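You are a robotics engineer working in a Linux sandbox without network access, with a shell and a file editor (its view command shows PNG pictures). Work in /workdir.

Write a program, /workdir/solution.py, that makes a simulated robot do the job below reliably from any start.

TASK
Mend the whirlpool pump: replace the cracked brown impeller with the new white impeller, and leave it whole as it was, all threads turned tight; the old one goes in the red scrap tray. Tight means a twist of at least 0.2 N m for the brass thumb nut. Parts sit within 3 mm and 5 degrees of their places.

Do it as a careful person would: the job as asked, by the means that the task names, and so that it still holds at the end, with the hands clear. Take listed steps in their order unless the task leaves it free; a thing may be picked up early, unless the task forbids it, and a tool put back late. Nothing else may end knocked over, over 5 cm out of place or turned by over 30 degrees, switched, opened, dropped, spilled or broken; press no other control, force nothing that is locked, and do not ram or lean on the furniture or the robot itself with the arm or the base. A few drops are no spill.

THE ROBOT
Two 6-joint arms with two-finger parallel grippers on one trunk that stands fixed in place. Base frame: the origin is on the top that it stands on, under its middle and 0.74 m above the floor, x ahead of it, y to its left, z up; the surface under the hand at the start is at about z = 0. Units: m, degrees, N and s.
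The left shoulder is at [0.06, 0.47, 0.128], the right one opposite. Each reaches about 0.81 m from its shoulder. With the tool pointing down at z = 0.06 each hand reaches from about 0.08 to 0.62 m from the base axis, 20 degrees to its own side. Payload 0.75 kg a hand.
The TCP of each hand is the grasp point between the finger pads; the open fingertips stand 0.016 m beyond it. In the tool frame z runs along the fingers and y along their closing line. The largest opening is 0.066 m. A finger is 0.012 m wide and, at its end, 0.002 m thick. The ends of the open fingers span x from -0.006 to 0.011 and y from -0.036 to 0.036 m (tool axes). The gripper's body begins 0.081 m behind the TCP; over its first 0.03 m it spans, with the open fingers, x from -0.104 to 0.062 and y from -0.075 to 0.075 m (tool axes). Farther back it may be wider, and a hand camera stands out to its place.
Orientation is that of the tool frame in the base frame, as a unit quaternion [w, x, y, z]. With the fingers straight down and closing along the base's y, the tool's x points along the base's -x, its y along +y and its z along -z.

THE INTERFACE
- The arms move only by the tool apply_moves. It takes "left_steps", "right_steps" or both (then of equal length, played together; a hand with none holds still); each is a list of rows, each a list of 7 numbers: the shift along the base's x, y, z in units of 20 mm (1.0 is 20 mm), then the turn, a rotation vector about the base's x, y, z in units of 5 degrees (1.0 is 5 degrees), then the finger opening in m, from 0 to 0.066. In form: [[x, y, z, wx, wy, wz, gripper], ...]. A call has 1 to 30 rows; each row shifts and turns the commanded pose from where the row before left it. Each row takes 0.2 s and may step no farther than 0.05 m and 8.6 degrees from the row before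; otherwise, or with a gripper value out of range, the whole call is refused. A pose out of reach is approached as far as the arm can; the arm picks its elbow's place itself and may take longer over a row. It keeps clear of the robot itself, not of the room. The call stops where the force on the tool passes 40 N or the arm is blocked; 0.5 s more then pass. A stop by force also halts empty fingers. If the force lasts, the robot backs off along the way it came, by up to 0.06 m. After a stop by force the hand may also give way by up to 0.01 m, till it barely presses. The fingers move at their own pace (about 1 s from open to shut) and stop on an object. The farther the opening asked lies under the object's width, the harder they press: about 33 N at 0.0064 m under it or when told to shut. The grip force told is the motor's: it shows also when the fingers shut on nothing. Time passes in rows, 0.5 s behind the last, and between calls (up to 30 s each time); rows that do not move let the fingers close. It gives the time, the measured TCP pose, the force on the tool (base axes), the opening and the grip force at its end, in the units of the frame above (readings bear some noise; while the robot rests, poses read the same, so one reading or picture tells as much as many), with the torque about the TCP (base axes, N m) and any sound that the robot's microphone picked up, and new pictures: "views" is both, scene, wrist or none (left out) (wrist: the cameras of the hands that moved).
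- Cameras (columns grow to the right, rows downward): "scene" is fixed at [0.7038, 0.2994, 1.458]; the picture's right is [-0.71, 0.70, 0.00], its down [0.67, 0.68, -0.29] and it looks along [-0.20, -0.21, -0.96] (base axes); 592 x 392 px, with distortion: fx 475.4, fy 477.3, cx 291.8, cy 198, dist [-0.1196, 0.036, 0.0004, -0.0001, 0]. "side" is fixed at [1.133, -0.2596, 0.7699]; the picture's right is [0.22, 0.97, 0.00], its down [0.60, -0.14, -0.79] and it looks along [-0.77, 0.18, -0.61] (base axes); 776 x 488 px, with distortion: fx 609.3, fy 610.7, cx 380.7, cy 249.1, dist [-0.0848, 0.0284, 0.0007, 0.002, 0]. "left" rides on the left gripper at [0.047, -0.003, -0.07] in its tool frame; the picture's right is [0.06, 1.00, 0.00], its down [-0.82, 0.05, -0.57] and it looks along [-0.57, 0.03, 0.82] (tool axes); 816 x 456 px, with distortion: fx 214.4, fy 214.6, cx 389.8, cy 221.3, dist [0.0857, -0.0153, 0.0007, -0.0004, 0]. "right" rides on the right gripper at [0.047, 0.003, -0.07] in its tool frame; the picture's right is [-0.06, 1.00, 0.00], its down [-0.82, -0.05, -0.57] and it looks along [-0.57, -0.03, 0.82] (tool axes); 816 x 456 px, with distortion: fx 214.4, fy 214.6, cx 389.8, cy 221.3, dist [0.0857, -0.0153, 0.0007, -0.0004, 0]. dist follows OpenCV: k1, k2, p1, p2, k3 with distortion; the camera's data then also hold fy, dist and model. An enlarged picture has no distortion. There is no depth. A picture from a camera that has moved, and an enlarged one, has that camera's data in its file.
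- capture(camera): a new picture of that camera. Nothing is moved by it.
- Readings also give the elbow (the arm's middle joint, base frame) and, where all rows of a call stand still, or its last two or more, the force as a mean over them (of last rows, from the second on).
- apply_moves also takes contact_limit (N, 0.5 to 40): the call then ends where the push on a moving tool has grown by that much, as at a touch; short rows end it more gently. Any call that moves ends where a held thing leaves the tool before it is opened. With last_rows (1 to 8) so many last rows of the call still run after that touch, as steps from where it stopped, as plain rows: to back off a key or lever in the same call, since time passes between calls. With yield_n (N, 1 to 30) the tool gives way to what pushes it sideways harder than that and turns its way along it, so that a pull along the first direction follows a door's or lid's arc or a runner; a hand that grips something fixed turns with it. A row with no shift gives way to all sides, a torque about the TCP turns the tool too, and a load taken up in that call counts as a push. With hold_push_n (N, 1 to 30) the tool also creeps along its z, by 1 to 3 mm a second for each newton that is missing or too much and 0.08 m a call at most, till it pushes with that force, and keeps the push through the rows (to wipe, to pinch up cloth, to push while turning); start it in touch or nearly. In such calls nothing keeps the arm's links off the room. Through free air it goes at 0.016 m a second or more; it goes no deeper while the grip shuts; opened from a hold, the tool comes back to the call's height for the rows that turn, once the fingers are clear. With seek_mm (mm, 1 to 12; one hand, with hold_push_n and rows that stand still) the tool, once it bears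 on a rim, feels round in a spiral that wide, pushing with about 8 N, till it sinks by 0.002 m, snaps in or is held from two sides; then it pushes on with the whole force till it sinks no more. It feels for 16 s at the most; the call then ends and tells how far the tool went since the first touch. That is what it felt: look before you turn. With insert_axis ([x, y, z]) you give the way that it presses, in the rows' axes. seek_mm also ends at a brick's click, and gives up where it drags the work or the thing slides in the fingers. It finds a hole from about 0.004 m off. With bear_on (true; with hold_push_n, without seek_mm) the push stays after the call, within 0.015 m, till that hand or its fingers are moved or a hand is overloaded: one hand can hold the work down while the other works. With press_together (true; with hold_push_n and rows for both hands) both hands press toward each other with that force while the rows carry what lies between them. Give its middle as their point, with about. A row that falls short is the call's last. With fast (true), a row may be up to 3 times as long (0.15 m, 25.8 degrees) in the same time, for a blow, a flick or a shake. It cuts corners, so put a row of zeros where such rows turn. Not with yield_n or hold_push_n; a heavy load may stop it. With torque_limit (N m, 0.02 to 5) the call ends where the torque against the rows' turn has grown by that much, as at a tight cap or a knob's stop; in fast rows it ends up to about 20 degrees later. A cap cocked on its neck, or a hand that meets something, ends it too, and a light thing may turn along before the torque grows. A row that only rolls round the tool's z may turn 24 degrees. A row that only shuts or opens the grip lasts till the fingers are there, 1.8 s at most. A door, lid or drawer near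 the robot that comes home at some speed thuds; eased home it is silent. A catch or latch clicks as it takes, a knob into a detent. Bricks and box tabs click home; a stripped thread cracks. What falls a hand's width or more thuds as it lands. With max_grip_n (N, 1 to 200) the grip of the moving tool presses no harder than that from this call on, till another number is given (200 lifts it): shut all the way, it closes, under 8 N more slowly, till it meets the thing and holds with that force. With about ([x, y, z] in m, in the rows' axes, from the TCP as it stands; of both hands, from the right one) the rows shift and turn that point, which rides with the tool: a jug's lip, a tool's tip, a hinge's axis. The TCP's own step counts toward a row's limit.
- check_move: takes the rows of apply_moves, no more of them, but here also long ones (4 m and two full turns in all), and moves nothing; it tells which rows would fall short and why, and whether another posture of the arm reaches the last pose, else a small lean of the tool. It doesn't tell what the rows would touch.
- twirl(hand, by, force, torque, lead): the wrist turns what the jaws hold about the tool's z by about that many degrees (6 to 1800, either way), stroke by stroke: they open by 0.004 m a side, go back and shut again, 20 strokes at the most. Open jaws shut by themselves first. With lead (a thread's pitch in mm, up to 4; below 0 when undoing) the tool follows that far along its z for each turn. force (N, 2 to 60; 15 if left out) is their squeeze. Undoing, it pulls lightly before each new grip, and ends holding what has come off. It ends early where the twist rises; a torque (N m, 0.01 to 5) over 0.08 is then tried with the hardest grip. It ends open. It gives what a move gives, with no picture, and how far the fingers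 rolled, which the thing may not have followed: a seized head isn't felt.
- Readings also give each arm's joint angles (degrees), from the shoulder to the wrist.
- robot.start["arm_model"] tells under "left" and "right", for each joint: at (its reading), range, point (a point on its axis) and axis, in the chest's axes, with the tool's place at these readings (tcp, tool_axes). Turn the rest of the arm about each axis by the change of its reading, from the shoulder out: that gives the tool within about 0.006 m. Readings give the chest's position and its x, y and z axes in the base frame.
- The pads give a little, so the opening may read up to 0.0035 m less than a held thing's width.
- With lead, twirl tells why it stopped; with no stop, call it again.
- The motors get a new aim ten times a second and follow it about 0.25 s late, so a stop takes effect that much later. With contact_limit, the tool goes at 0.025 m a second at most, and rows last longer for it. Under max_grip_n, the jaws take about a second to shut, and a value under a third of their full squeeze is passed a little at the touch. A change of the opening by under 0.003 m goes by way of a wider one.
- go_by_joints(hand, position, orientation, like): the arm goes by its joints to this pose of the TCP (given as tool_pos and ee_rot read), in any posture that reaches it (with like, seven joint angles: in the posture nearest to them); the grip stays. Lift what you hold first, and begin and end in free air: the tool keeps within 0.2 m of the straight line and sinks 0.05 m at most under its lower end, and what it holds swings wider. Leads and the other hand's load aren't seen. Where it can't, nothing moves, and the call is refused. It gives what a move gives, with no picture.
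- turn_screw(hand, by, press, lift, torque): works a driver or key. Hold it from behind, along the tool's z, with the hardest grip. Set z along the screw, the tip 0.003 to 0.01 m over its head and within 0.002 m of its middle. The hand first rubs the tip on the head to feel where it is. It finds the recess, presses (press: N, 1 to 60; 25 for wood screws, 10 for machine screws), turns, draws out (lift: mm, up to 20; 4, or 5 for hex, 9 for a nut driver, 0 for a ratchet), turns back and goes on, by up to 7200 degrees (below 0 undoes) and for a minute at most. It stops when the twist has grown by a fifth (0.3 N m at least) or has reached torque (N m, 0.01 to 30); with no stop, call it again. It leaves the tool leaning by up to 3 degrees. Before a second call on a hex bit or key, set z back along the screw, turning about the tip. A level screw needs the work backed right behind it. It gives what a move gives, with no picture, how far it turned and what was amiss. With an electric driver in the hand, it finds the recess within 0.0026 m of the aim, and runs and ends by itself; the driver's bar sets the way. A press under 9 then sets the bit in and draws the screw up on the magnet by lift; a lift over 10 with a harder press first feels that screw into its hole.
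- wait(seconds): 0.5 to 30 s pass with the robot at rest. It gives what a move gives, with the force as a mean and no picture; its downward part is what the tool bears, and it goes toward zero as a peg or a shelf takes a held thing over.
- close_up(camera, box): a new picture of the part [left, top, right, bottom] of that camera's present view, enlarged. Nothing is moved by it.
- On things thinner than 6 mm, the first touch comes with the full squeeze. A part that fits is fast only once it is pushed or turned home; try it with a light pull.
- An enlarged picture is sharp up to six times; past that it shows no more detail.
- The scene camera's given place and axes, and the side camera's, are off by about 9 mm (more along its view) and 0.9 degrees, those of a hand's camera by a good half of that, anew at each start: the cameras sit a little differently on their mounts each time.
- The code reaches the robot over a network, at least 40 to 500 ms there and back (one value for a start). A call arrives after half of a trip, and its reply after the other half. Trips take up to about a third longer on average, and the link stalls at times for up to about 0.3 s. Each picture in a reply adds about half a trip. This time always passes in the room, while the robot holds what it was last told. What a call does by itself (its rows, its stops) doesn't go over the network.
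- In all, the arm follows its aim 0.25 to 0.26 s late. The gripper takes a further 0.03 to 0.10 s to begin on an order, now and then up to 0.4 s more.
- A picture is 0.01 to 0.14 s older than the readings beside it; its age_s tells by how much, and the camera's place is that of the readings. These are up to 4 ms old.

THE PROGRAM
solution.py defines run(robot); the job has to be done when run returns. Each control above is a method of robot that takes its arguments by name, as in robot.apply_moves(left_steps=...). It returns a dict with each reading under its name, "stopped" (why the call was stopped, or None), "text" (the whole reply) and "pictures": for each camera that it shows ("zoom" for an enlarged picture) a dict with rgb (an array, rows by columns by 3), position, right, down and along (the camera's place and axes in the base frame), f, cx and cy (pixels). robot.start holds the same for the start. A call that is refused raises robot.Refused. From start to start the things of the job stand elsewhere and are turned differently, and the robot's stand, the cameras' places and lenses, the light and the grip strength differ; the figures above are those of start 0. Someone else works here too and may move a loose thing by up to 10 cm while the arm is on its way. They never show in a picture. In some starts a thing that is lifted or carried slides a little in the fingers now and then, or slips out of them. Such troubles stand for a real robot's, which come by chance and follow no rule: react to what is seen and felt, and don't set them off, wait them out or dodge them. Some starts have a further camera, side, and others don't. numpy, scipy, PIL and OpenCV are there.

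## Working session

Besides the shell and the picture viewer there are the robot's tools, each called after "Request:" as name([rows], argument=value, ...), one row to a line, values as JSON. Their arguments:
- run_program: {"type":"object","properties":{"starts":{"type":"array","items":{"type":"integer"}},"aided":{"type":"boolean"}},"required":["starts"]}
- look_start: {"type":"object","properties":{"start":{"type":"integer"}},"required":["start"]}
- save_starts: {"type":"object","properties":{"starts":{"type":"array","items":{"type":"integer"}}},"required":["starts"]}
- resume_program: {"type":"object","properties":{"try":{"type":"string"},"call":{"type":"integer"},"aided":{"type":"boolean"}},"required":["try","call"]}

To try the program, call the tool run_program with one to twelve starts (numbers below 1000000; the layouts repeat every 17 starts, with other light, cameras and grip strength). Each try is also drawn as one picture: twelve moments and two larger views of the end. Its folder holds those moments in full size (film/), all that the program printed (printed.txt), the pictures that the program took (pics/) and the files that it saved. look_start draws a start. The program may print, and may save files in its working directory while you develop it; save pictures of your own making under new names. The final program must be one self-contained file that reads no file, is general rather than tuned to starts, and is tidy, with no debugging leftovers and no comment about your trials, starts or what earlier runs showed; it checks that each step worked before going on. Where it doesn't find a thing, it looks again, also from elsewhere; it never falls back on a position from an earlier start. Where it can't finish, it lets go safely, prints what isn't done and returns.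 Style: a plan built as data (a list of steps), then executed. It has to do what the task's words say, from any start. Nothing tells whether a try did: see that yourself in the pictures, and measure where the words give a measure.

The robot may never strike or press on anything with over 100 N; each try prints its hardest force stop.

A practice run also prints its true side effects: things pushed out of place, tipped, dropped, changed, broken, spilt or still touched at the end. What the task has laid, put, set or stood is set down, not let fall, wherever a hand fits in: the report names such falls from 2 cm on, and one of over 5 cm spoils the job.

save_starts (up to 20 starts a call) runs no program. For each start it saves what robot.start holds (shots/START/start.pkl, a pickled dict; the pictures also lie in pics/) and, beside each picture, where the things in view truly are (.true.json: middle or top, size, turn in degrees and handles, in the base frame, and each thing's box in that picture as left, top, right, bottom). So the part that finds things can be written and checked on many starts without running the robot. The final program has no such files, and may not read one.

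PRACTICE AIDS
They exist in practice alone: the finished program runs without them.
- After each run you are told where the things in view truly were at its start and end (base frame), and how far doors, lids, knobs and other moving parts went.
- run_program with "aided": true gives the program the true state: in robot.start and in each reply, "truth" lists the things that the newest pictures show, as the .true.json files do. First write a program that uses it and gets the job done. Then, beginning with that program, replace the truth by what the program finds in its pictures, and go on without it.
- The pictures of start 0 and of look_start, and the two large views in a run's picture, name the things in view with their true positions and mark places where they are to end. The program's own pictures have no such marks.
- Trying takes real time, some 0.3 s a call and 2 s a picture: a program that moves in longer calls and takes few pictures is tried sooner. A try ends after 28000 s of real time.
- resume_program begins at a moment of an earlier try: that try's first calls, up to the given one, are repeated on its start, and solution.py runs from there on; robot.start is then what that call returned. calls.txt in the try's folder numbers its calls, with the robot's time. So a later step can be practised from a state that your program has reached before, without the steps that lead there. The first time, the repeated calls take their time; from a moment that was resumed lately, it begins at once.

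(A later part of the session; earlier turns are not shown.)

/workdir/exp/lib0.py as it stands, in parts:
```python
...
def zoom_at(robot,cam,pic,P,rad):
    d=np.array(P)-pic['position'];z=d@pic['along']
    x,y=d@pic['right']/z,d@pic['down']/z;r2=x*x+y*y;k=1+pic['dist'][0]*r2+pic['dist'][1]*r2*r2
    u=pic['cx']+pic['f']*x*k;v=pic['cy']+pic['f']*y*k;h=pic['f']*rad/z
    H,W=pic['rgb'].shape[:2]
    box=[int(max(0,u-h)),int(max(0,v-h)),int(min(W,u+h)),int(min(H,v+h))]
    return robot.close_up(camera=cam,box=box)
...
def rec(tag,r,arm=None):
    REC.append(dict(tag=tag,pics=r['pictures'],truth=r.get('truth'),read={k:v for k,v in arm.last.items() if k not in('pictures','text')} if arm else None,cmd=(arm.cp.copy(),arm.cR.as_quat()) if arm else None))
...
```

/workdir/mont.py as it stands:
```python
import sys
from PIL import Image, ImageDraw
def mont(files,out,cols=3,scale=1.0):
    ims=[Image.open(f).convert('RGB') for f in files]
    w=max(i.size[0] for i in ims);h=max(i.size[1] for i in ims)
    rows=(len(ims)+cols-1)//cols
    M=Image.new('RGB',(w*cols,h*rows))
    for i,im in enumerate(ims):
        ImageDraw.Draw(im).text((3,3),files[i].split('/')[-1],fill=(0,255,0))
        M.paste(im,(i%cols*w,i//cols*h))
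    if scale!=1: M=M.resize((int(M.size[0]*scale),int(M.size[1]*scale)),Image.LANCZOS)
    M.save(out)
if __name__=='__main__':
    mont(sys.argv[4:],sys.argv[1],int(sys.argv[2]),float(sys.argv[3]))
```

View /workdir/pics/a.png

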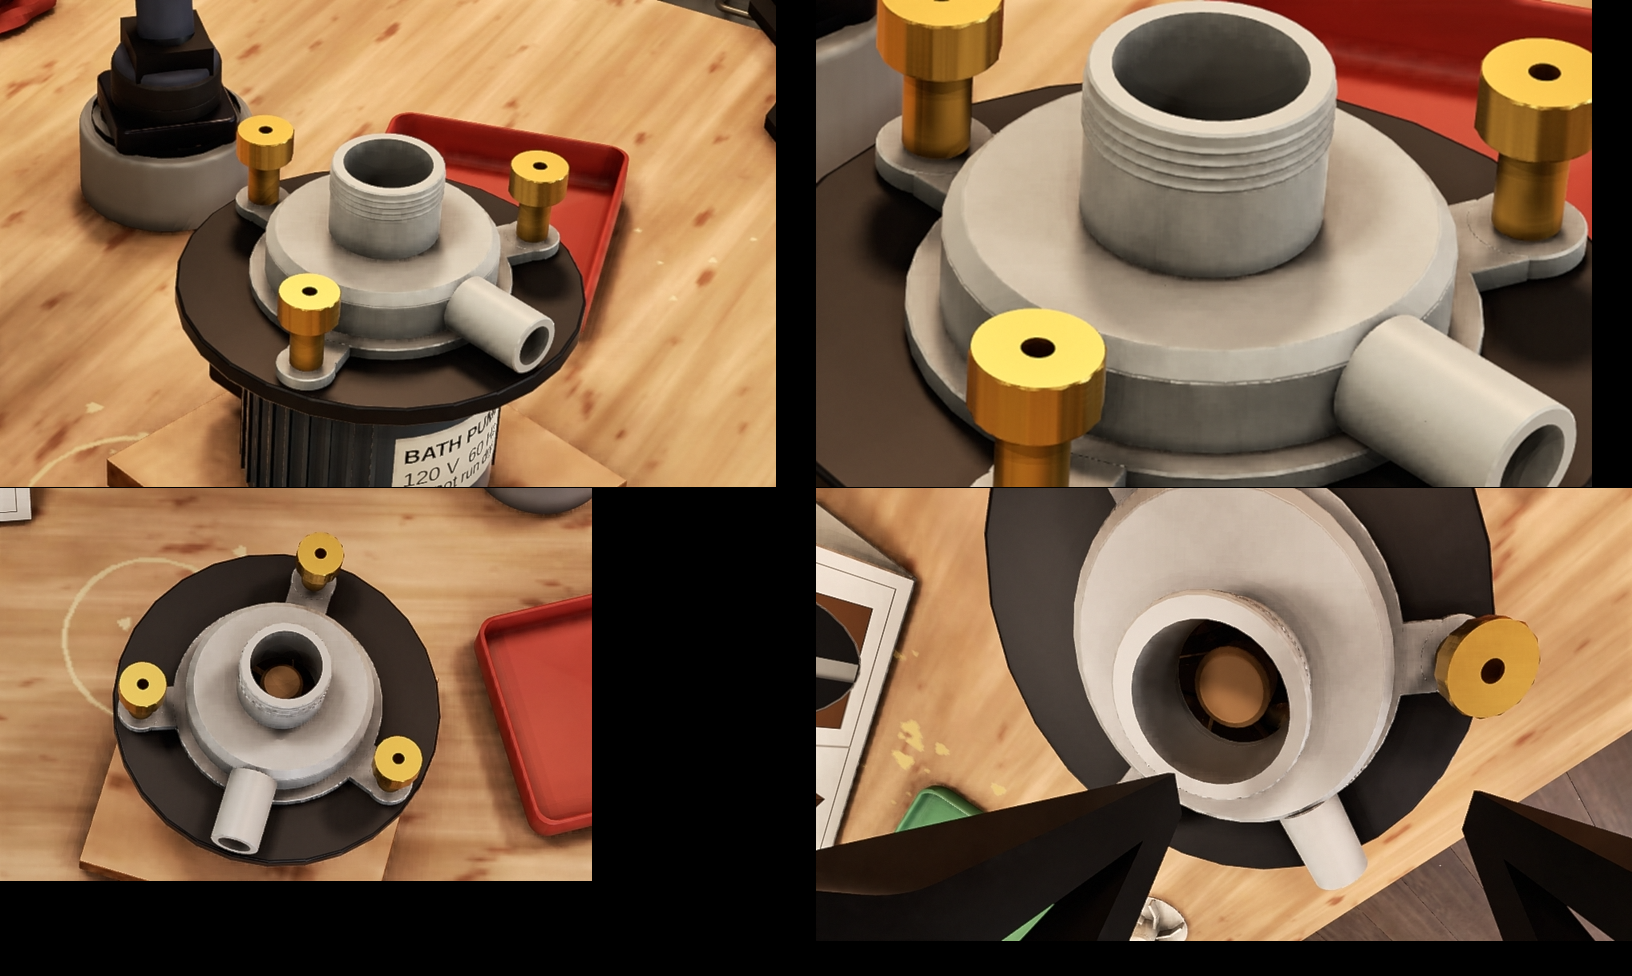

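```bash
cd /workdir; mkdir -p src; cat > src/a_geom.py <<'E'
import cv2
import numpy as np
from scipy.optimize import least_squares
from scipy.spatial.transform import Rotation

MM = 0.001
UP = np.array([0.0, 0.0, 1.0])


# ---------------------------------------------------------------- poses

def pose(position=(0, 0, 0), rotation=None):
    """A 4 x 4 pose from a position and a 3 x 3 rotation."""
    matrix = np.eye(4)
    matrix[:3, 3] = position
    if rotation is not None:
        matrix[:3, :3] = rotation
    return matrix


def turn(vector):
    """The rotation matrix of a rotation vector given in degrees."""
    return cv2.Rodrigues(np.radians(np.asarray(vector, float)))[0]


def turn_vector(rotation):
    return Rotation.from_matrix(rotation[:3, :3]).as_rotvec(degrees=True)


def upright(position, yaw=0.0):
    return pose(position, turn([0, 0, yaw]))


def inverse(matrix):
    return pose(-matrix[:3, :3].T @ matrix[:3, 3], matrix[:3, :3].T)


def carry(matrix, points):
    return np.asarray(points) @ matrix[:3, :3].T + matrix[:3, 3]


def yaw_of(matrix):
    return np.degrees(np.arctan2(matrix[1, 0] - matrix[0, 1], matrix[0, 0] + matrix[1, 1]))


def tilt_of(matrix):
    return np.degrees(np.arccos(np.clip(matrix[2, 2], -1, 1)))


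def heading(angle):
    return np.array([np.cos(np.radians(angle)), np.sin(np.radians(angle)), 0.0])


def bearing(vector):
    return np.degrees(np.arctan2(vector[1], vector[0]))


def wrap(angle):
    return (angle + 180) % 360 - 180


def norm(vector):
    return float(np.linalg.norm(vector))


E
cat > src/b_fit.py <<'E'
# ---------------------------------------------------------------- pictures

class View:
    """One picture with its lens and the pose that the robot tells for its camera."""

    def __init__(self, picture):
        self.rgb = np.asarray(picture["rgb"])
        self.size = np.array(self.rgb.shape[1::-1])
        self.focal = np.array([picture["f"], picture.get("fy", picture["f"])], float)
        self.centre = np.array([picture["cx"], picture["cy"]], float)
        self.dist = np.asarray(picture.get("dist", np.zeros(5)), float)
        u, _, vt = np.linalg.svd(np.column_stack([picture[k] for k in ("right", "down", "along")]))
        self.pose = pose(picture["position"], u @ vt)
        self.smooth = cv2.GaussianBlur(self.rgb.astype(np.float32), (0, 0), 0.8)
        self.hidden = np.zeros(self.rgb.shape[:2], np.uint8)

    def project(self, points):
        """Pixels of points in the camera's frame; what the lens can't see lands far outside."""
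        points = np.asarray(points, float)
        xy = points[..., :2] / np.maximum(points[..., 2:], 1e-3)
        x, y = xy[..., 0], xy[..., 1]
        k1, k2, p1, p2, k3 = self.dist
        r2 = np.minimum(x * x + y * y, 4.5)
        gain = 1 + r2 * (k1 + r2 * (k2 + r2 * k3))
        bent = np.stack([x * gain + 2 * p1 * x * y + p2 * (r2 + 2 * x * x),
                         y * gain + p1 * (r2 + 2 * y * y) + 2 * p2 * x * y], -1)
        return bent * self.focal + self.centre

    def rays(self, pixels):
        """Directions of pixels in the camera's frame, at unit depth."""
        pixels = np.asarray(pixels, float)
        rays = np.concatenate([(pixels - self.centre) / self.focal, np.ones(pixels.shape[:-1] + (1,))], -1)
        for _ in range(12):
            rays[..., :2] -= 0.8 * (self.project(rays) - pixels) / self.focal
        return rays

    def shows(self, pixels, margin=3):
        inside = np.all((pixels > margin) & (pixels < self.size - 1 - margin), -1)
        spot = np.where(inside[..., None], pixels, 0).round().astype(int)
        return inside & (self.hidden[spot[..., 1], spot[..., 0]] == 0)

    def sample(self, pixels, image=None):
        grid = np.asarray(pixels, np.float32)
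        return cv2.remap(self.smooth if image is None else image, grid[..., 0], grid[..., 1],
                         cv2.INTER_LINEAR, borderMode=cv2.BORDER_REPLICATE)


# ---------------------------------------------------------------- shapes and their edges

class Lathe:
    """A turned body. Its profile lists (radius, height, mark) in mm, up the outside and in over the top.

    Marks: "o" an edge only where it is an outline, "e" also where both of its faces show, "x" never.
    A further "+" or "-" tells that the picture gets brighter or darker away from the axis.
    """

    def __init__(self, profile, place=np.eye(4), facets=0, arc=None, solid=True, walls=True):
        self.profile, self.place, self.facets, self.arc = profile, place, facets, arc
        self.walls = walls
        self.points = np.array([p[:2] for p in profile], float) * MM
        step = np.diff(self.points, axis=0)
        normals = np.column_stack([step[:, 1], -step[:, 0]]) / np.hypot(*step.T)[:, None]
        self.normals = np.vstack([[0, -1], normals, [0, 1]])
        slim = np.cos(np.pi / facets) if facets else 1.0
        self.drums = [(min(a[0], b[0]) * slim, a[1], b[1]) for a, b in zip(self.points, self.points[1:])
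                      if solid and b[1] > a[1]]

    def moved(self, place):
        return Lathe(self.profile, place @ self.place, self.facets, self.arc, bool(self.drums), self.walls)

    def edges(self, eye):
        """Rows of point, tangent, point just clear of the surface, brightness step and whether it shows."""
        eye = carry(inverse(self.place), eye)
        rows = []
        for i, ((r, z), (_, _, mark)) in enumerate(zip(self.points, self.profile)):
            sign = ("+" in mark) - ("-" in mark)
            if "x" not in mark:
                rows.append(self._ring(eye, r, z, self.normals[i], self.normals[i + 1], mark, sign))
            if self.walls and i and z - self.points[i - 1, 1] > 4 * MM and r == self.points[i - 1, 0]:
                rows.append(self._wall(eye, r, self.points[i - 1, 1], z, sign))
        if not rows:
            return np.zeros((0, 11))
        rows = np.vstack(rows)
        rows[:, 0:3] = carry(self.place, rows[:, 0:3])
        rows[:, 3:6] = rows[:, 3:6] @ self.place[:3, :3].T
        rows[:, 6:9] = carry(self.place, rows[:, 6:9])
        return rows

    def _ring(self, eye, r, z, below, above, mark, sign):
        count = 24 * int(np.clip(round(r / (8 * MM)) + 1, 1, 6))
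        angle = (np.arange(count) + 0.5) * 2 * np.pi / count
        facing, radius = angle, np.full(count, r)
        if self.facets:
            pitch = 2 * np.pi / self.facets
            facing = (np.floor(angle / pitch) + 0.5) * pitch
            radius = r * np.cos(pitch / 2) / np.cos(angle - facing)
        out = np.column_stack([np.cos(facing), np.sin(facing), np.zeros(count)])
        points = np.column_stack([radius * np.cos(angle), radius * np.sin(angle), np.full(count, z)])
        sight = eye - points
        sight /= np.linalg.norm(sight, axis=1)[:, None]
        faces = [n[0] * out + n[1] * UP for n in (below, above)]
        lit = [np.sum(face * sight, 1) for face in faces]
        shows = (np.maximum(*lit) > 0) if "e" in mark else (lit[0] * lit[1] < 0)
        if self.arc:
            shows &= np.abs(wrap(np.degrees(angle))) <= self.arc
        clear = points + 0.8 * MM * (faces[0] + faces[1])
        return np.column_stack([points, np.cross(UP, out), clear, np.full(count, sign), shows])

    @staticmethod
    def _wall(eye, r, low, high, sign):
        heights = np.linspace(low + MM, high - MM, 12)
        spread = np.degrees(np.arccos(min(1.0, r / max(norm(eye[:2]), 1e-6))))
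        rows = []
        for side in (-1, 1):
            out = heading(bearing(eye) + side * spread)
            points = r * out + heights[:, None] * UP
            rows.append(np.column_stack([points, np.tile(side * UP, (12, 1)), points + 0.8 * MM * out,
                                         np.full(12, sign), np.full(12, spread > 25)]))
        return np.vstack(rows)

    def blocks(self, points, eye):
        """Which of the sight lines from the points to the eye pass through this body."""
        back = inverse(self.place)
        start = carry(back, points)
        way = carry(back, eye) - start
        a = np.sum(way[:, :2] ** 2, 1) + 1e-12
        middle = -np.sum(way[:, :2] * start[:, :2], 1) / a
        miss = np.sum((start[:, :2] + middle[:, None] * way[:, :2]) ** 2, 1)
        rise = np.where(np.abs(way[:, 2]) < 1e-9, 1e-9, way[:, 2])
        blocked = np.zeros(len(start), bool)
        for r, low, high in self.drums:
            half = np.sqrt(np.maximum(r * r - miss, 0) / a)
            t0, t1 = (low - start[:, 2]) / rise, (high - start[:, 2]) / rise
            enter = np.maximum(np.maximum(middle - half, np.minimum(t0, t1)), 0)
            blocked |= enter < np.minimum(middle + half, np.maximum(t0, t1))
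        return blocked


def moved(shape, place):
    return [body.moved(place) for body in shape]


def outline(shape, eye, screens=()):
    """The edge rows of a shape, with those marked as not showing that it or a screen hides."""
    rows = np.vstack([body.edges(eye) for body in shape])
    for body in [*shape, *screens]:
        if body.drums:
            seen = np.flatnonzero(rows[:, 10])
            rows[seen[body.blocks(rows[seen, 6:9], eye)], 10] = 0
    return rows


def trace(view, rows, at):
    """Pixels and picture normals (pointing away from the body's axis) of edge rows, and which of them show."""
    points = carry(at, rows[:, :3])
    pixels = view.project(points)
    along = view.project(points + 1e-4 * rows[:, 3:6] @ at[:3, :3].T) - pixels
    normals = np.column_stack([-along[:, 1], along[:, 0]]) / (np.hypot(*along.T)[:, None] + 1e-12)
    return pixels, normals, (rows[:, 10] > 0) & (points[:, 2] > 0.01) & view.shows(pixels)


def match_edges(view, pixels, normals, signs, reach):
    """For each model point: the offset along its normal to the likeliest picture edge, and that edge's worth."""
    half = int(np.ceil(2.5 * reach)) + 2
    offsets = np.arange(-half, half + 1.0)
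    line = pixels[:, None] + offsets[None, :, None] * normals[:, None]
    across = np.column_stack([normals[:, 1], -normals[:, 0]])[:, None]
    colours = sum(view.sample(line + k * across) for k in (-1.5, 0, 1.5)) / 3
    slope = (colours[:, 2:] - colours[:, :-2]) / 2
    strength = np.sqrt(np.mean(slope ** 2, 2)) / (0.6 + colours[:, 1:-1].mean(2) / 250)
    strength *= slope.sum(2) * signs[:, None] >= 0
    before, here, after = strength[:, :-2], strength[:, 1:-1], strength[:, 2:]
    peaks = (here >= before) & (here > after) & (here > 2.0) & view.shows(line[:, 2:-2], 1)
    place = offsets[2:-2] + 0.5 * (before - after) / np.minimum(before - 2 * here + after, -1e-6) * peaks
    worth = peaks * here / (here + 10.0)
    best = np.argmax(worth * np.exp(-0.5 * (place / reach) ** 2), 1)
    index = np.arange(len(pixels))
    return place[index, best], worth[index, best]


def nudge(at, step, pivot):
    """A pose turned (degrees) about a pivot of its own frame and shifted (mm), both in its own axes."""
    spin = turn(step[3:])
    return at @ pose(pivot - spin @ pivot + step[:3] * MM, spin)


def fit_shape(views, shape, guess, slack, reaches=(6, 4, 3, 2, 1.5, 1, 1), screens=()):
    """The pose of a shape in the camera's frame that lays its edges on those of the views.

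    slack gives how far the guess may be off: three shifts (mm) and three turns (degrees) in the shape's axes.
    Returns the pose, the share of the edges in view that were matched, and how many those are.
    """
    pivot = np.mean([carry(body.place, [0, 0, body.points[:, 1].mean()]) for body in shape], 0)
    state, slack = np.zeros(6), np.maximum(slack, 1e-3)
    share, count = 0.0, 0
    for reach in reaches:
        at = nudge(guess, state, pivot)
        rows = outline(shape, inverse(at)[:3, 3], screens)
        slopes, gaps, worths = [], [], []
        for view in views:
            pixels, normals, seen = trace(view, rows, at)
            if seen.sum() < 5:
                continue
            pixels, normals, points = pixels[seen], normals[seen], rows[seen, :3]
            gap, worth = match_edges(view, pixels, normals, rows[seen, 9], reach)
            moves = [view.project(carry(nudge(guess, state + 0.01 * e, pivot), points)) - pixels for e in np.eye(6)]
            slopes.append(np.column_stack([np.sum(m * normals, 1) / 0.01 for m in moves]))
            gaps.append(gap)
            worths.append(worth)
        if not gaps:
            return at, 0.0, 0
        slopes, gaps, worths = np.vstack(slopes), np.concatenate(gaps), np.concatenate(worths)
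        step = np.zeros(6)
        for _ in range(4):
            rest = gaps - slopes @ step
            weights = 0.15 * worths / reach ** 2 / (1 + (rest / (0.7 * reach)) ** 2) ** 2
            step = np.linalg.solve(slopes.T @ (weights[:, None] * slopes) + np.diag(slack ** -2.0),
                                   slopes.T @ (weights * gaps) - state / slack ** 2)
        state += step
        hits = np.minimum(worths / 0.35, 1) * np.exp(-0.5 * ((gaps - slopes @ step) / reach) ** 2)
        share, count = float(hits.mean()), len(gaps)
    return nudge(guess, state, pivot), share, count


E
cat > vt.py <<'E'
# offline helpers
import pickle,glob,json,sys
exec(open('/workdir/src/a_geom.py').read()); exec(open('/workdir/src/b_fit.py').read())
np.set_printoptions(precision=3,suppress=True,linewidth=200)
def draw(view,shape,at,screens=(),scale=1,img=None):
    rows=outline(shape,inverse(at)[:3,3],screens)
    px,nm,seen=trace(view,rows,at)
    if img is None:
        img=view.rgb.copy(); img[view.hidden>0]=img[view.hidden>0]//2+np.array([0,0,90],np.uint8)
        img=cv2.resize(img,None,fx=scale,fy=scale,interpolation=cv2.INTER_CUBIC)
    if seen.sum()<1: return img
    g,w=match_edges(view,px[seen],nm[seen],rows[seen,9],1.0)
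    for p,gg,ww in zip(px[seen],g,w):
        c=(0,255,0) if (ww>0.17 and abs(gg)<1) else (255,0,255)
        cv2.circle(img,tuple((((p+0.5)*scale-0.5)*16).round().astype(int)),16,c,-1,cv2.LINE_AA,4)
    return img
def save(imgs,cols=2,out='/workdir/pics/a.png',scale=1):
    h=max(i.shape[0] for i in imgs);w=max(i.shape[1] for i in imgs);rows=(len(imgs)+cols-1)//cols
    M=np.zeros((h*rows,w*cols,3),np.uint8)
    for k,i in enumerate(imgs):
        if i.ndim==2: i=np.dstack([i]*3)
        M[k//cols*h:k//cols*h+i.shape[0],k%cols*w:k%cols*w+i.shape[1]]=i
    if scale!=1: M=cv2.resize(M,None,fx=scale,fy=scale,interpolation=cv2.INTER_AREA)
    cv2.imwrite(out,M[...,::-1])
def pic(r): return list(r['pics'].values())[0]
E
cat > t1.py <<'E'
from vt import *
P0=dict(fr=94,fz0=127,cr=60,cz=140,br=54,bz=160,tr=50,tz=165,ir=22,iz=198,iir=17,er=12,nr=13,nz=24,sr=7,hr=3.2,orr=12.5,oz=152,oy=95,oir=9,sR=78)
def nut(p): return [Lathe([(p['sr'],0,'e'),(p['sr'],p['nz'],'x'),(p['nr'],p['nz'],'o'),(p['nr'],37.5,'x'),(p['nr']-.4,38,'o'),(p['hr'],38,'e+')])]
def model(p,F=24):
    st=[upright(heading(a)*p['sR']*MM,a) for a in(90,-20,200)]
    s=[Lathe([(p['fr'],p['fz0'],'o+'),(p['fr'],134,'o+'),(p['fr']-1,135,'o+')],facets=F)]
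    s+=[Lathe([(p['cr'],135,'o-'),(p['cr'],p['cz'],'o-'),(p['br'],p['cz'],'x'),(p['br'],p['bz'],'o'),(p['tr'],p['tz'],'o'),(p['ir'],p['tz'],'x'),(p['ir'],p['iz'],'o'),(p['ir']-1,199,'o'),(p['iir'],199,'e+')])]
    s+=[Lathe([(p['er'],135,'o'),(p['er'],141,'o')],t,arc=115) for t in st]
    s+=[Lathe([(p['orr'],54,'x'),(p['orr'],p['oy'],'o'),(p['oir'],p['oy'],'e+')],pose([0,0,p['oz']*MM],turn([90,0,0])))]
    for t in st: s+=moved(nut(p),t@pose([0,0,0.141]))
    return s
if __name__=='__main__':
    R=pickle.load(open('runs/006_start0/rec.pkl','rb'))
    W=upright([0.295,0.034,0],119);S=model(P0);ims=[]
    for i in (0,3,9,11):
        v=View(pic(R[i]));at=inverse(v.pose)@W
        # brute search over image shift
        best=None
        for dx in np.arange(-4,4.1,0.5 if i>5 else 0.25)*(1 if i>5 else 0.4):
          for dy in np.arange(-4,4.1,0.5 if i>5 else 0.25)*(1 if i>5 else 0.4):
            a=pose([0,0,0],turn([dx,dy,0]))@at
            if best is None: rows=outline(S,inverse(a)[:3,3])
            px,nm,seen=trace(v,rows,a)
            g,w=match_edges(v,px[seen],nm[seen],rows[seen,9],3)
            sc=np.sum(w*np.exp(-.5*(g/3)**2))
            if best is None or sc>best[0]: best=(sc,a)
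        a,sh,n=fit_shape([v],S,best[1],np.array([20,20,20,4,4,4.]),reaches=(10,8,6,6,4,4,3,2,1.5,1,1))
        print(i,sh,n,(v.pose@a)[:3,3],turn_vector(v.pose@a@inverse(W)))
        ims.append(draw(v,S,a))
    save(ims)
E
time python3 t1.py
```

```text
0 0.5446831065268817 997 [0.292 0.031 0.005] [-0.081  0.527 -0.374]
3 0.5212965449627446 937 [ 0.302  0.024 -0.   ] [-1.664  0.868 -1.108]
9 0.32295407109963087 720 [0.292 0.046 0.001] [ 1.477  0.655 -0.682]
11 0.5523938996318772 294 [0.299 0.04  0.   ] [ 1.757 -0.377 -0.871]
real	0m23.561s
user	0m22.512s
sys	0m0.529s
```

View /workdir/pics/a.png

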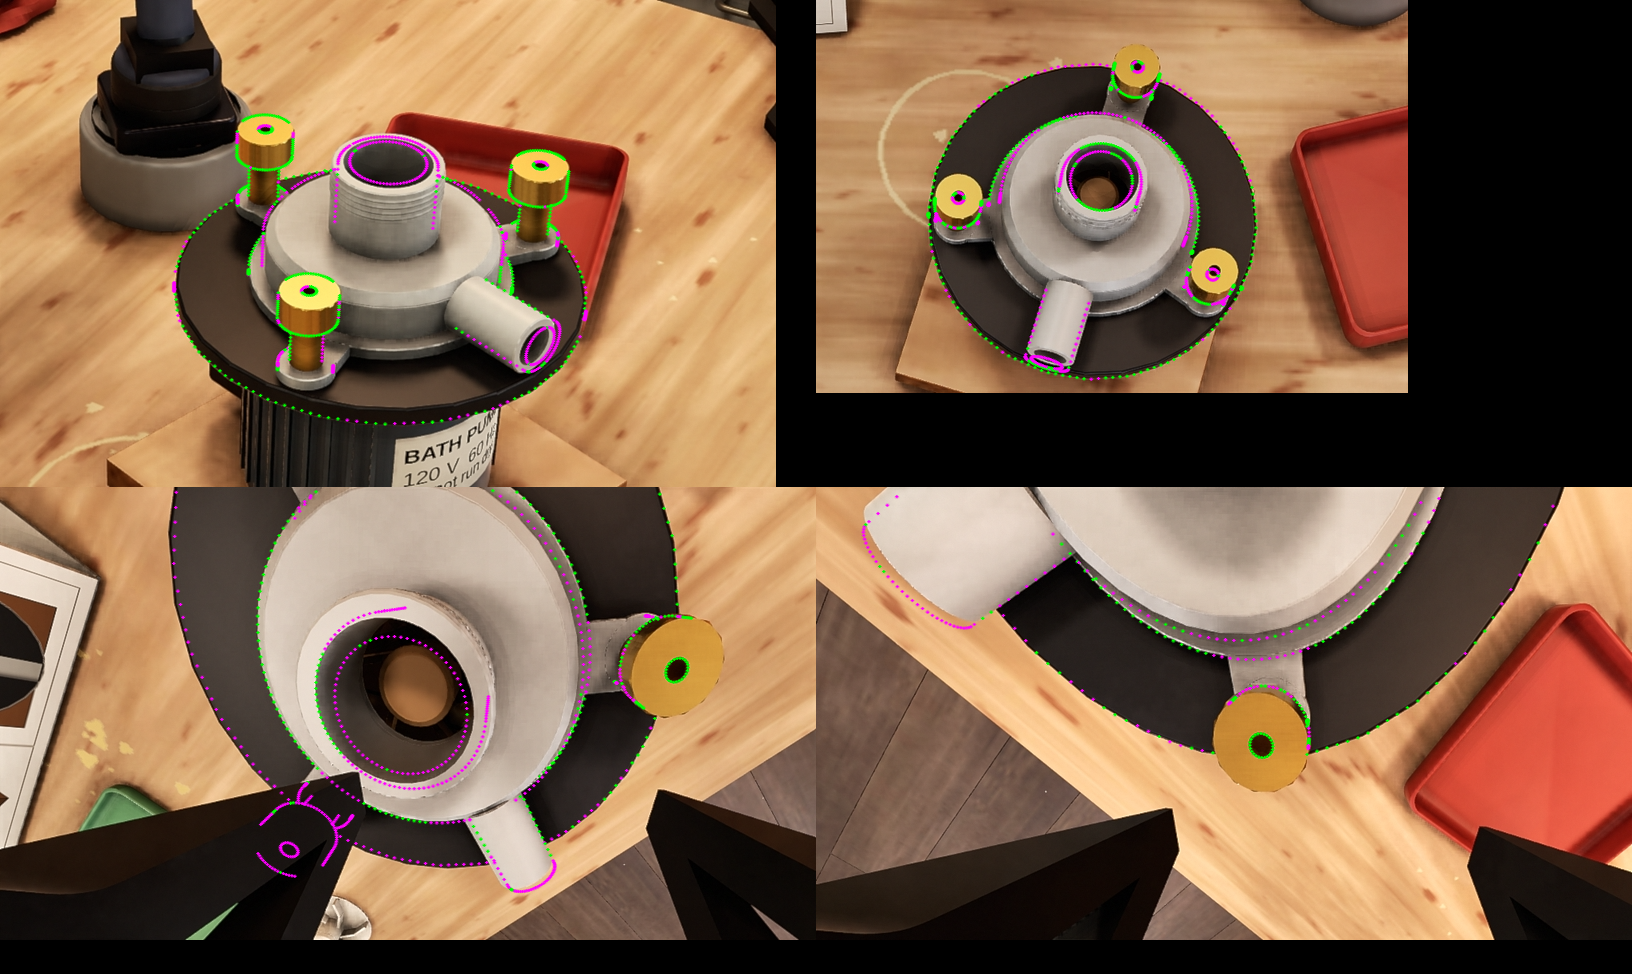

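```bash
cd /workdir; cat >> vt.py <<'E'
from PIL import Image
def loadpic(path):
    d=json.load(open(path.replace('.png','.json')));d['rgb']=np.array(Image.open(path).convert('RGB'));return d
def toolpose(r,h):
    q=r[h+'_ee_rot'];return pose(r[h+'_tool_pos'],Rotation.from_quat([q[1],q[2],q[3],q[0]]).as_matrix())
E
cat > t2.py <<'E'
from vt import *
M={'left':[],'right':[]}
for s in range(17):
    st=pickle.load(open(f'shots/{s}/start.pkl','rb'))
    for h in M:
        v=View(st['pictures'][h]);m=inverse(toolpose(st,h))@v.pose;M[h].append(m)
    print(s,[(st['pictures'][c]['f'],st['pictures'][c]['cx'],st['pictures'][c]['cy'],st['pictures'][c]['rgb'].shape[:2]) for c in ('left','right','scene')],(M['left'][-1][:3,3]*1000).round(1),(M['right'][-1][:3,3]*1000).round(1),turn_vector(M['left'][-1]).round(1))
v=View(loadpic('runs/003_start0/pics/009_zoom.png'))
m=M['left'][0]
for name,a,b in (('A',(211,116),(635,141)),('B',(218,201),(616,222)),('C',(197,115),(648,142))):
    ra,rb=[m[:3,:3]@v.rays(np.array(x,float)) for x in(a,b)]
    w=0.0448+(0.003 if name=='C' else 0)
    t=np.linalg.lstsq(np.column_stack([-ra,rb]),[0,w,0],rcond=None)[0]
    print(name,(m[:3,3]+ra*t[0])*1000,(m[:3,3]+rb*t[1])*1000)
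E
python3 t2.py; python3 mont.py pics/a.png 2 1 shots/{1,7,12,15}/pics/000_left.png
```

```text
0 [(214.4, 389.8, 221.3, (456, 816)), (214.4, 389.8, 221.3, (456, 816)), (475.4, 291.8, 198.0, (392, 592))] [ 47.4  -3.6 -70.7] [ 46.4   2.9 -69.3] [-28.2 -26.3  83.6]
1 [(214.4, 389.8, 221.3, (456, 816)), (214.4, 389.8, 221.3, (456, 816)), (475.4, 291.8, 198.0, (392, 592))] [ 46.5  -2.9 -70.5] [ 46.6   3.3 -69.1] [-28.  -26.4  83.7]
2 [(214.4, 389.8, 221.3, (456, 816)), (214.4, 389.8, 221.3, (456, 816)), (439.4, 291.8, 198.0, (392, 592))] [ 48.   -2.2 -70.5] [ 47.9   2.4 -68.6] [-28.2 -26.4  83.6]
3 [(214.4, 389.8, 221.3, (456, 816)), (214.4, 389.8, 221.3, (456, 816)), (458.7, 291.8, 198.0, (392, 592))] [ 46.8  -3.6 -70.7] [ 46.8   3.4 -68.6] [-28.2 -26.5  83.6]
4 [(214.4, 389.8, 221.3, (456, 816)), (214.4, 389.8, 221.3, (456, 816)), (368.9, 291.8, 198.0, (392, 592))] [ 47.8  -2.7 -70.6] [ 47.4   2.4 -68.9] [-28.  -26.3  83.6]
5 [(214.4, 389.8, 221.3, (456, 816)), (214.4, 389.8, 221.3, (456, 816)), (327.2, 291.8, 198.0, (392, 592))] [ 47.   -3.4 -70.6] [ 46.5   2.8 -68.9] [-28.1 -26.3  83.7]
6 [(214.4, 389.8, 221.3, (456, 816)), (214.4, 389.8, 221.3, (456, 816)), (401.5, 291.8, 198.0, (392, 592))] [ 47.8  -3.1 -70.4] [ 48.2   2.3 -68.1] [-28.2 -26.5  83.7]
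7 [(214.4, 389.8, 221.3, (456, 816)), (214.4, 389.8, 221.3, (456, 816)), (468.7, 291.8, 198.0, (392, 592))] [ 47.9  -2.1 -71. ] [ 48.    2.3 -68.7] [-28.1 -26.5  83.5]
8 [(214.4, 389.8, 221.3, (456, 816)), (214.4, 389.8, 221.3, (456, 816)), (475.4, 291.8, 198.0, (392, 592))] [ 47.2  -2.2 -70.5] [ 47.8   2.8 -69.1] [-28.  -26.4  83.6]
9 [(214.4, 389.8, 221.3, (456, 816)), (214.4, 389.8, 221.3, (456, 816)), (459.1, 291.8, 198.0, (392, 592))] [ 47.5  -2.2 -70.5] [ 47.6   2.8 -68.9] [-27.9 -26.4  83.7]
10 [(214.4, 389.8, 221.3, (456, 816)), (214.4, 389.8, 221.3, (456, 816)), (305.9, 291.8, 198.0, (392, 592))] [ 46.8  -3.3 -70.6] [ 46.9   2.9 -68.9] [-28.1 -26.5  83.5]
11 [(214.4, 389.8, 221.3, (456, 816)), (214.4, 389.8, 221.3, (456, 816)), (475.4, 291.8, 198.0, (392, 592))] [ 48.   -2.5 -70.6] [ 47.8   2.6 -68.8] [-28.1 -26.4  83.7]
12 [(214.4, 389.8, 221.3, (456, 816)), (214.4, 389.8, 221.3, (456, 816)), (475.7, 291.8, 198.0, (392, 592))] [ 46.5  -2.5 -70.9] [ 47.6   3.6 -68.9] [-28.1 -26.3  83.6]
13 [(214.4, 389.8, 221.3, (456, 816)), (214.4, 389.8, 221.3, (456, 816)), (425.6, 291.8, 198.0, (392, 592))] [ 47.2  -3.3 -70.5] [ 46.7   2.7 -69.1] [-28.2 -26.4  83.6]
14 [(214.4, 389.8, 221.3, (456, 816)), (214.4, 389.8, 221.3, (456, 816)), (361.2, 291.8, 198.0, (392, 592))] [ 46.8  -2.6 -70.6] [ 47.8   3.5 -68.8] [-28.1 -26.4  83.6]
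15 [(214.4, 389.8, 221.3, (456, 816)), (214.4, 389.8, 221.3, (456, 816)), (475.4, 291.8, 198.0, (392, 592))] [ 47.3  -3.3 -70.1] [ 46.9   2.5 -69.2] [-28.1 -26.4  83.7]
16 [(214.4, 389.8, 221.3, (456, 816)), (214.4, 389.8, 221.3, (456, 816)), (468.7, 291.8, 198.0, (392, 592))] [ 47.8  -2.7 -70.6] [ 47.3   1.9 -69. ] [-28.1 -26.4  83.6]
A [ 13.413 -21.811  10.434] [13.321 22.988 10.395]
B [  3.475 -21.787  10.392] [ 3.48  23.013 10.394]
C [ 13.328 -23.321  10.69 ] [13.192 24.478 10.632]
```

View /workdir/pics/a.png

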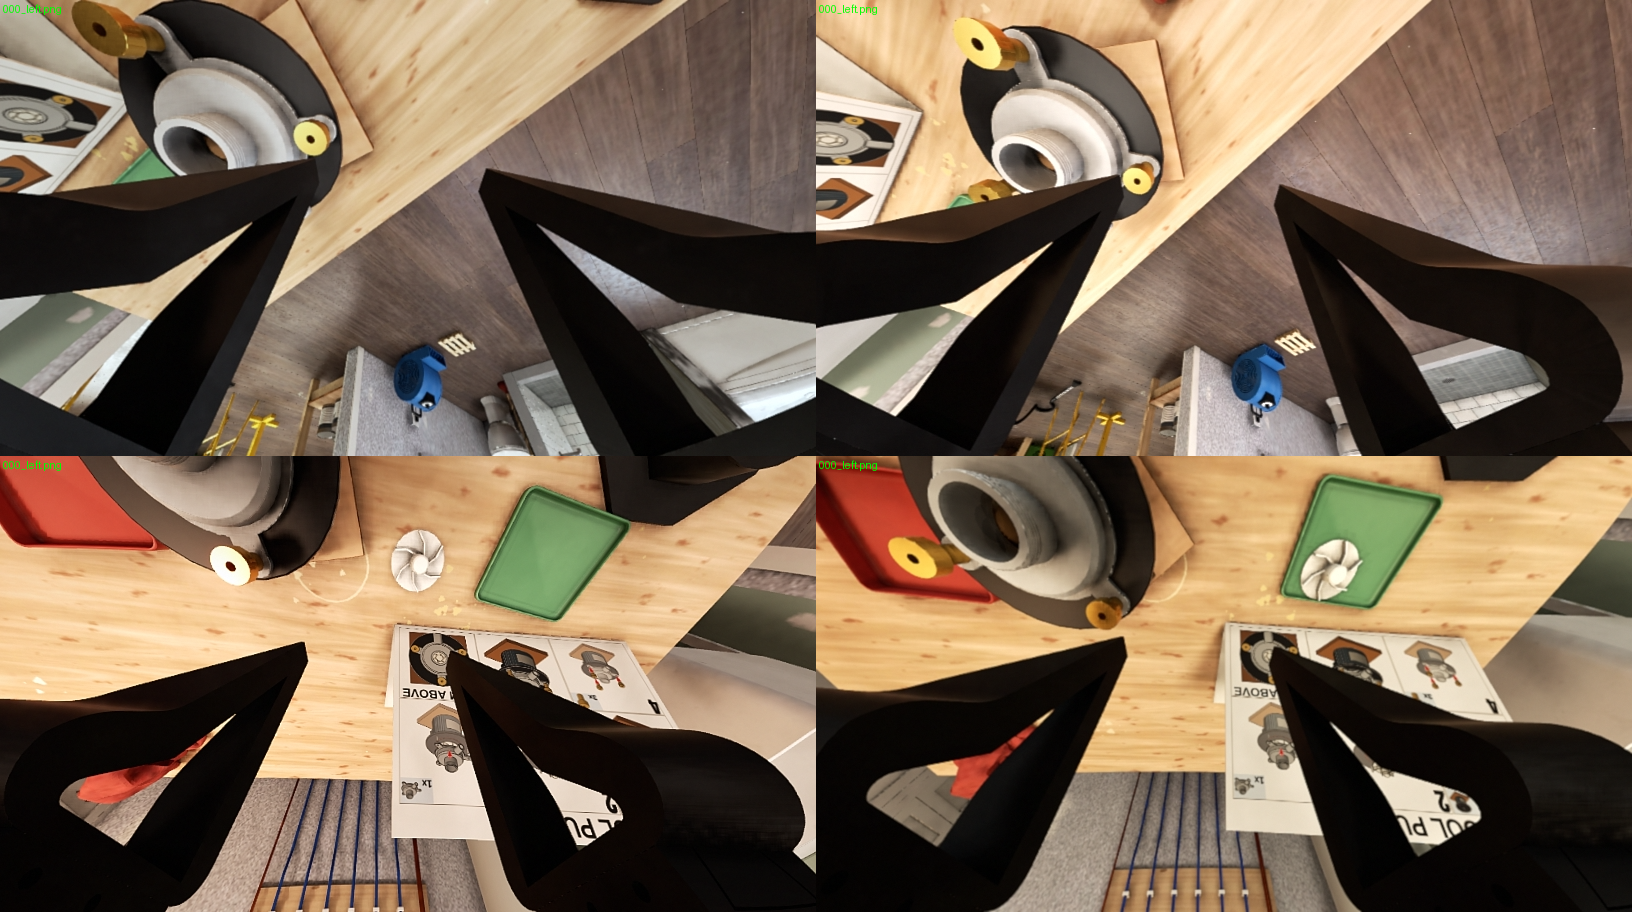

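```bash
cd /workdir; python3 - <<'E'
s=open('src/b_fit.py').read()
s=s.replace('''def moved(shape, place):''','''class Ridge:
    """A straight edge between two points (mm), brighter on its right hand as the picture shows it."""

    drums = ()

    def __init__(self, start, end, count):
        self.ends, self.count = np.array([start, end], float) * MM, count
        self.middle = self.ends.mean(0)

    def edges(self, eye):
        points = np.linspace(*self.ends, self.count + 2)[1:-1]
        way = (self.ends[1] - self.ends[0]) / norm(self.ends[1] - self.ends[0])
        return np.column_stack([points, np.tile(way, (self.count, 1)), points, np.ones((self.count, 2))])


def moved(shape, place):''')
s=s.replace('''        step = np.diff(self.points, axis=0)
''','''        self.middle = carry(place, [0, 0, self.points[:, 1].mean()])
        step = np.diff(self.points, axis=0)
''')
s=s.replace("pivot = np.mean([carry(body.place, [0, 0, body.points[:, 1].mean()]) for body in shape], 0)","pivot = np.mean([body.middle for body in shape], 0)")
s=s.replace('''    def sample(self, pixels, image=None):''','''    def edge_maps(self, blur):
        """For 16 directions of brightening, then 16 of either sign: how near such an edge runs, from 0 to 1."""
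        if blur not in self.maps:
            dx, dy = (cv2.Sobel(self.smooth, cv2.CV_32F, i, 1 - i, scale=0.125) for i in (1, 0))
            channel = np.argmax(dx * dx + dy * dy, 2)[..., None]
            sign = np.sign(np.take_along_axis(dx, channel, 2)[..., 0] * dx.sum(2)
                           + np.take_along_axis(dy, channel, 2)[..., 0] * dy.sum(2))
            dx, dy = (np.take_along_axis(d, channel, 2)[..., 0] * sign for d in (dx, dy))
            strength = np.hypot(dx, dy) / (0.6 + self.smooth.mean(2) / 250) * (self.hidden == 0)
            worth, angle = strength ** 2 / (strength ** 2 + 64), np.arctan2(dy, dx)
            disc = cv2.getStructuringElement(cv2.MORPH_ELLIPSE, (2 * blur + 1,) * 2)
            maps = [worth * np.maximum(np.cos(angle - k * np.pi / 8), 0) ** 12 for k in range(16)]
            maps = [cv2.GaussianBlur(cv2.dilate(m.astype(np.float32), disc), (0, 0), 0.6 * blur) for m in maps]
            self.maps[blur] = np.array(maps + [np.maximum(maps[k], maps[k - 8]) for k in range(16)])
        return self.maps[blur]

    def sample(self, pixels, image=None):''')
s=s.replace('''        self.hidden = np.zeros(self.rgb.shape[:2], np.uint8)
''','''        self.hidden = np.zeros(self.rgb.shape[:2], np.uint8)
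        self.maps = {}
''')
s+='''def search_shape(view, shape, guesses, span, blur=3, keep=4, screens=()):
    """The best few poses among the guesses, each shifted in its own xy plane by up to span (m)."""
    maps, found = view.edge_maps(blur), []
    for guess in guesses:
        rows = outline(shape, inverse(guess)[:3, 3], screens)
        rows = rows[rows[:, 10] > 0]
        rows = rows[np.linspace(0, len(rows) - 1, min(len(rows), 220)).astype(int)]
        _, normals, _ = trace(view, rows, guess)
        bins = np.round(np.arctan2(normals[:, 1], normals[:, 0]) * 8 / np.pi).astype(int)
        bins = np.where(rows[:, 9] == 0, bins % 16 + 16, (bins + 8 * (rows[:, 9] < 0)) % 16)
        points = carry(guess, rows[:, :3])
        pitch = 1.2 * blur * max(np.median(points[:, 2]), 0.05) / view.focal[0]
        ticks = np.arange(-np.ceil(span / pitch), np.ceil(span / pitch) + 1) * pitch
        shifts = np.stack(np.meshgrid(ticks, ticks, [0.0]), -1)[:, :, 0]
        pixels = view.project(points + (shifts @ guess[:3, :3].T)[:, :, None])
        seen = view.shows(pixels)
        spot = np.where(seen[..., None], pixels, 0).round().astype(int)
        score = np.where(seen, maps[bins, spot[..., 1], spot[..., 0]], 0.25).mean(2).astype(np.float32)
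        for j, i in np.argwhere(score >= cv2.dilate(score, np.ones((5, 5), np.uint8))):
            found.append((score[j, i], guess @ pose(shifts[j, i])))
    found.sort(key=lambda item: -item[0])
    return [at for _, at in found[:keep]]


def find_shape(view, shape, guesses, span, slack, blur=3, keep=4, screens=()):
    """Searches for a shape and fits it; gives what fit_shape gives for the best match."""
    reaches = tuple(blur * k for k in (2.5, 2, 1.5, 1.2, 1)) + (2, 1.5, 1, 1)
    fits = [fit_shape([view], shape, at, slack, reaches, screens)
            for at in search_shape(view, shape, guesses, span, blur, keep, screens)]
    return max(fits, key=lambda fit: (fit[1] - 0.25) * np.sqrt(fit[2]))


'''
open('src/b_fit.py','w').write(s)
E
cat > t3.py <<'E'
from vt import *
F0=dict(xa=5,xb=-5,z=16,y=0,ct=1.5,dx=-12,dy=0,ex=10,ey=12)
def fingers(w,p):
    out=[]
    for s in(-1,1):
        y=w*500+p['y']
        A=[p['xa'],s*y,p['z']];B=[p['xb'],s*y,p['z']];C=[p['xa'],s*(y+p['ct']),p['z']]
        D=[p['dx'],s*(y+p['dy']),p['z']-30];E=[p['ex'],s*(y+p['ey']),p['z']-30]
        for a,b,n in ((B,A,16),(D,B,24),(A,C,2),(C,E,24)):
            out.append(Ridge(a,b,n) if s<0 else Ridge(b,a,n))
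    return out
if __name__=='__main__':
    st=pickle.load(open('shots/0/start.pkl','rb'))
    m=inverse(toolpose(st,'left'))@View(st['pictures']['left']).pose
    ims=[]
    for f,w in (('runs/003_start0/pics/009_zoom.png',.0448),('runs/003_start0/pics/007_left.png',.066)):
        v=View(loadpic(f));at=inverse(m)@pose([0.0084,0.0006,-0.0056])
        ims.append(draw(v,fingers(w,F0),at))
    save(ims)
E
python3 t3.py
```

```text
(no output)
```

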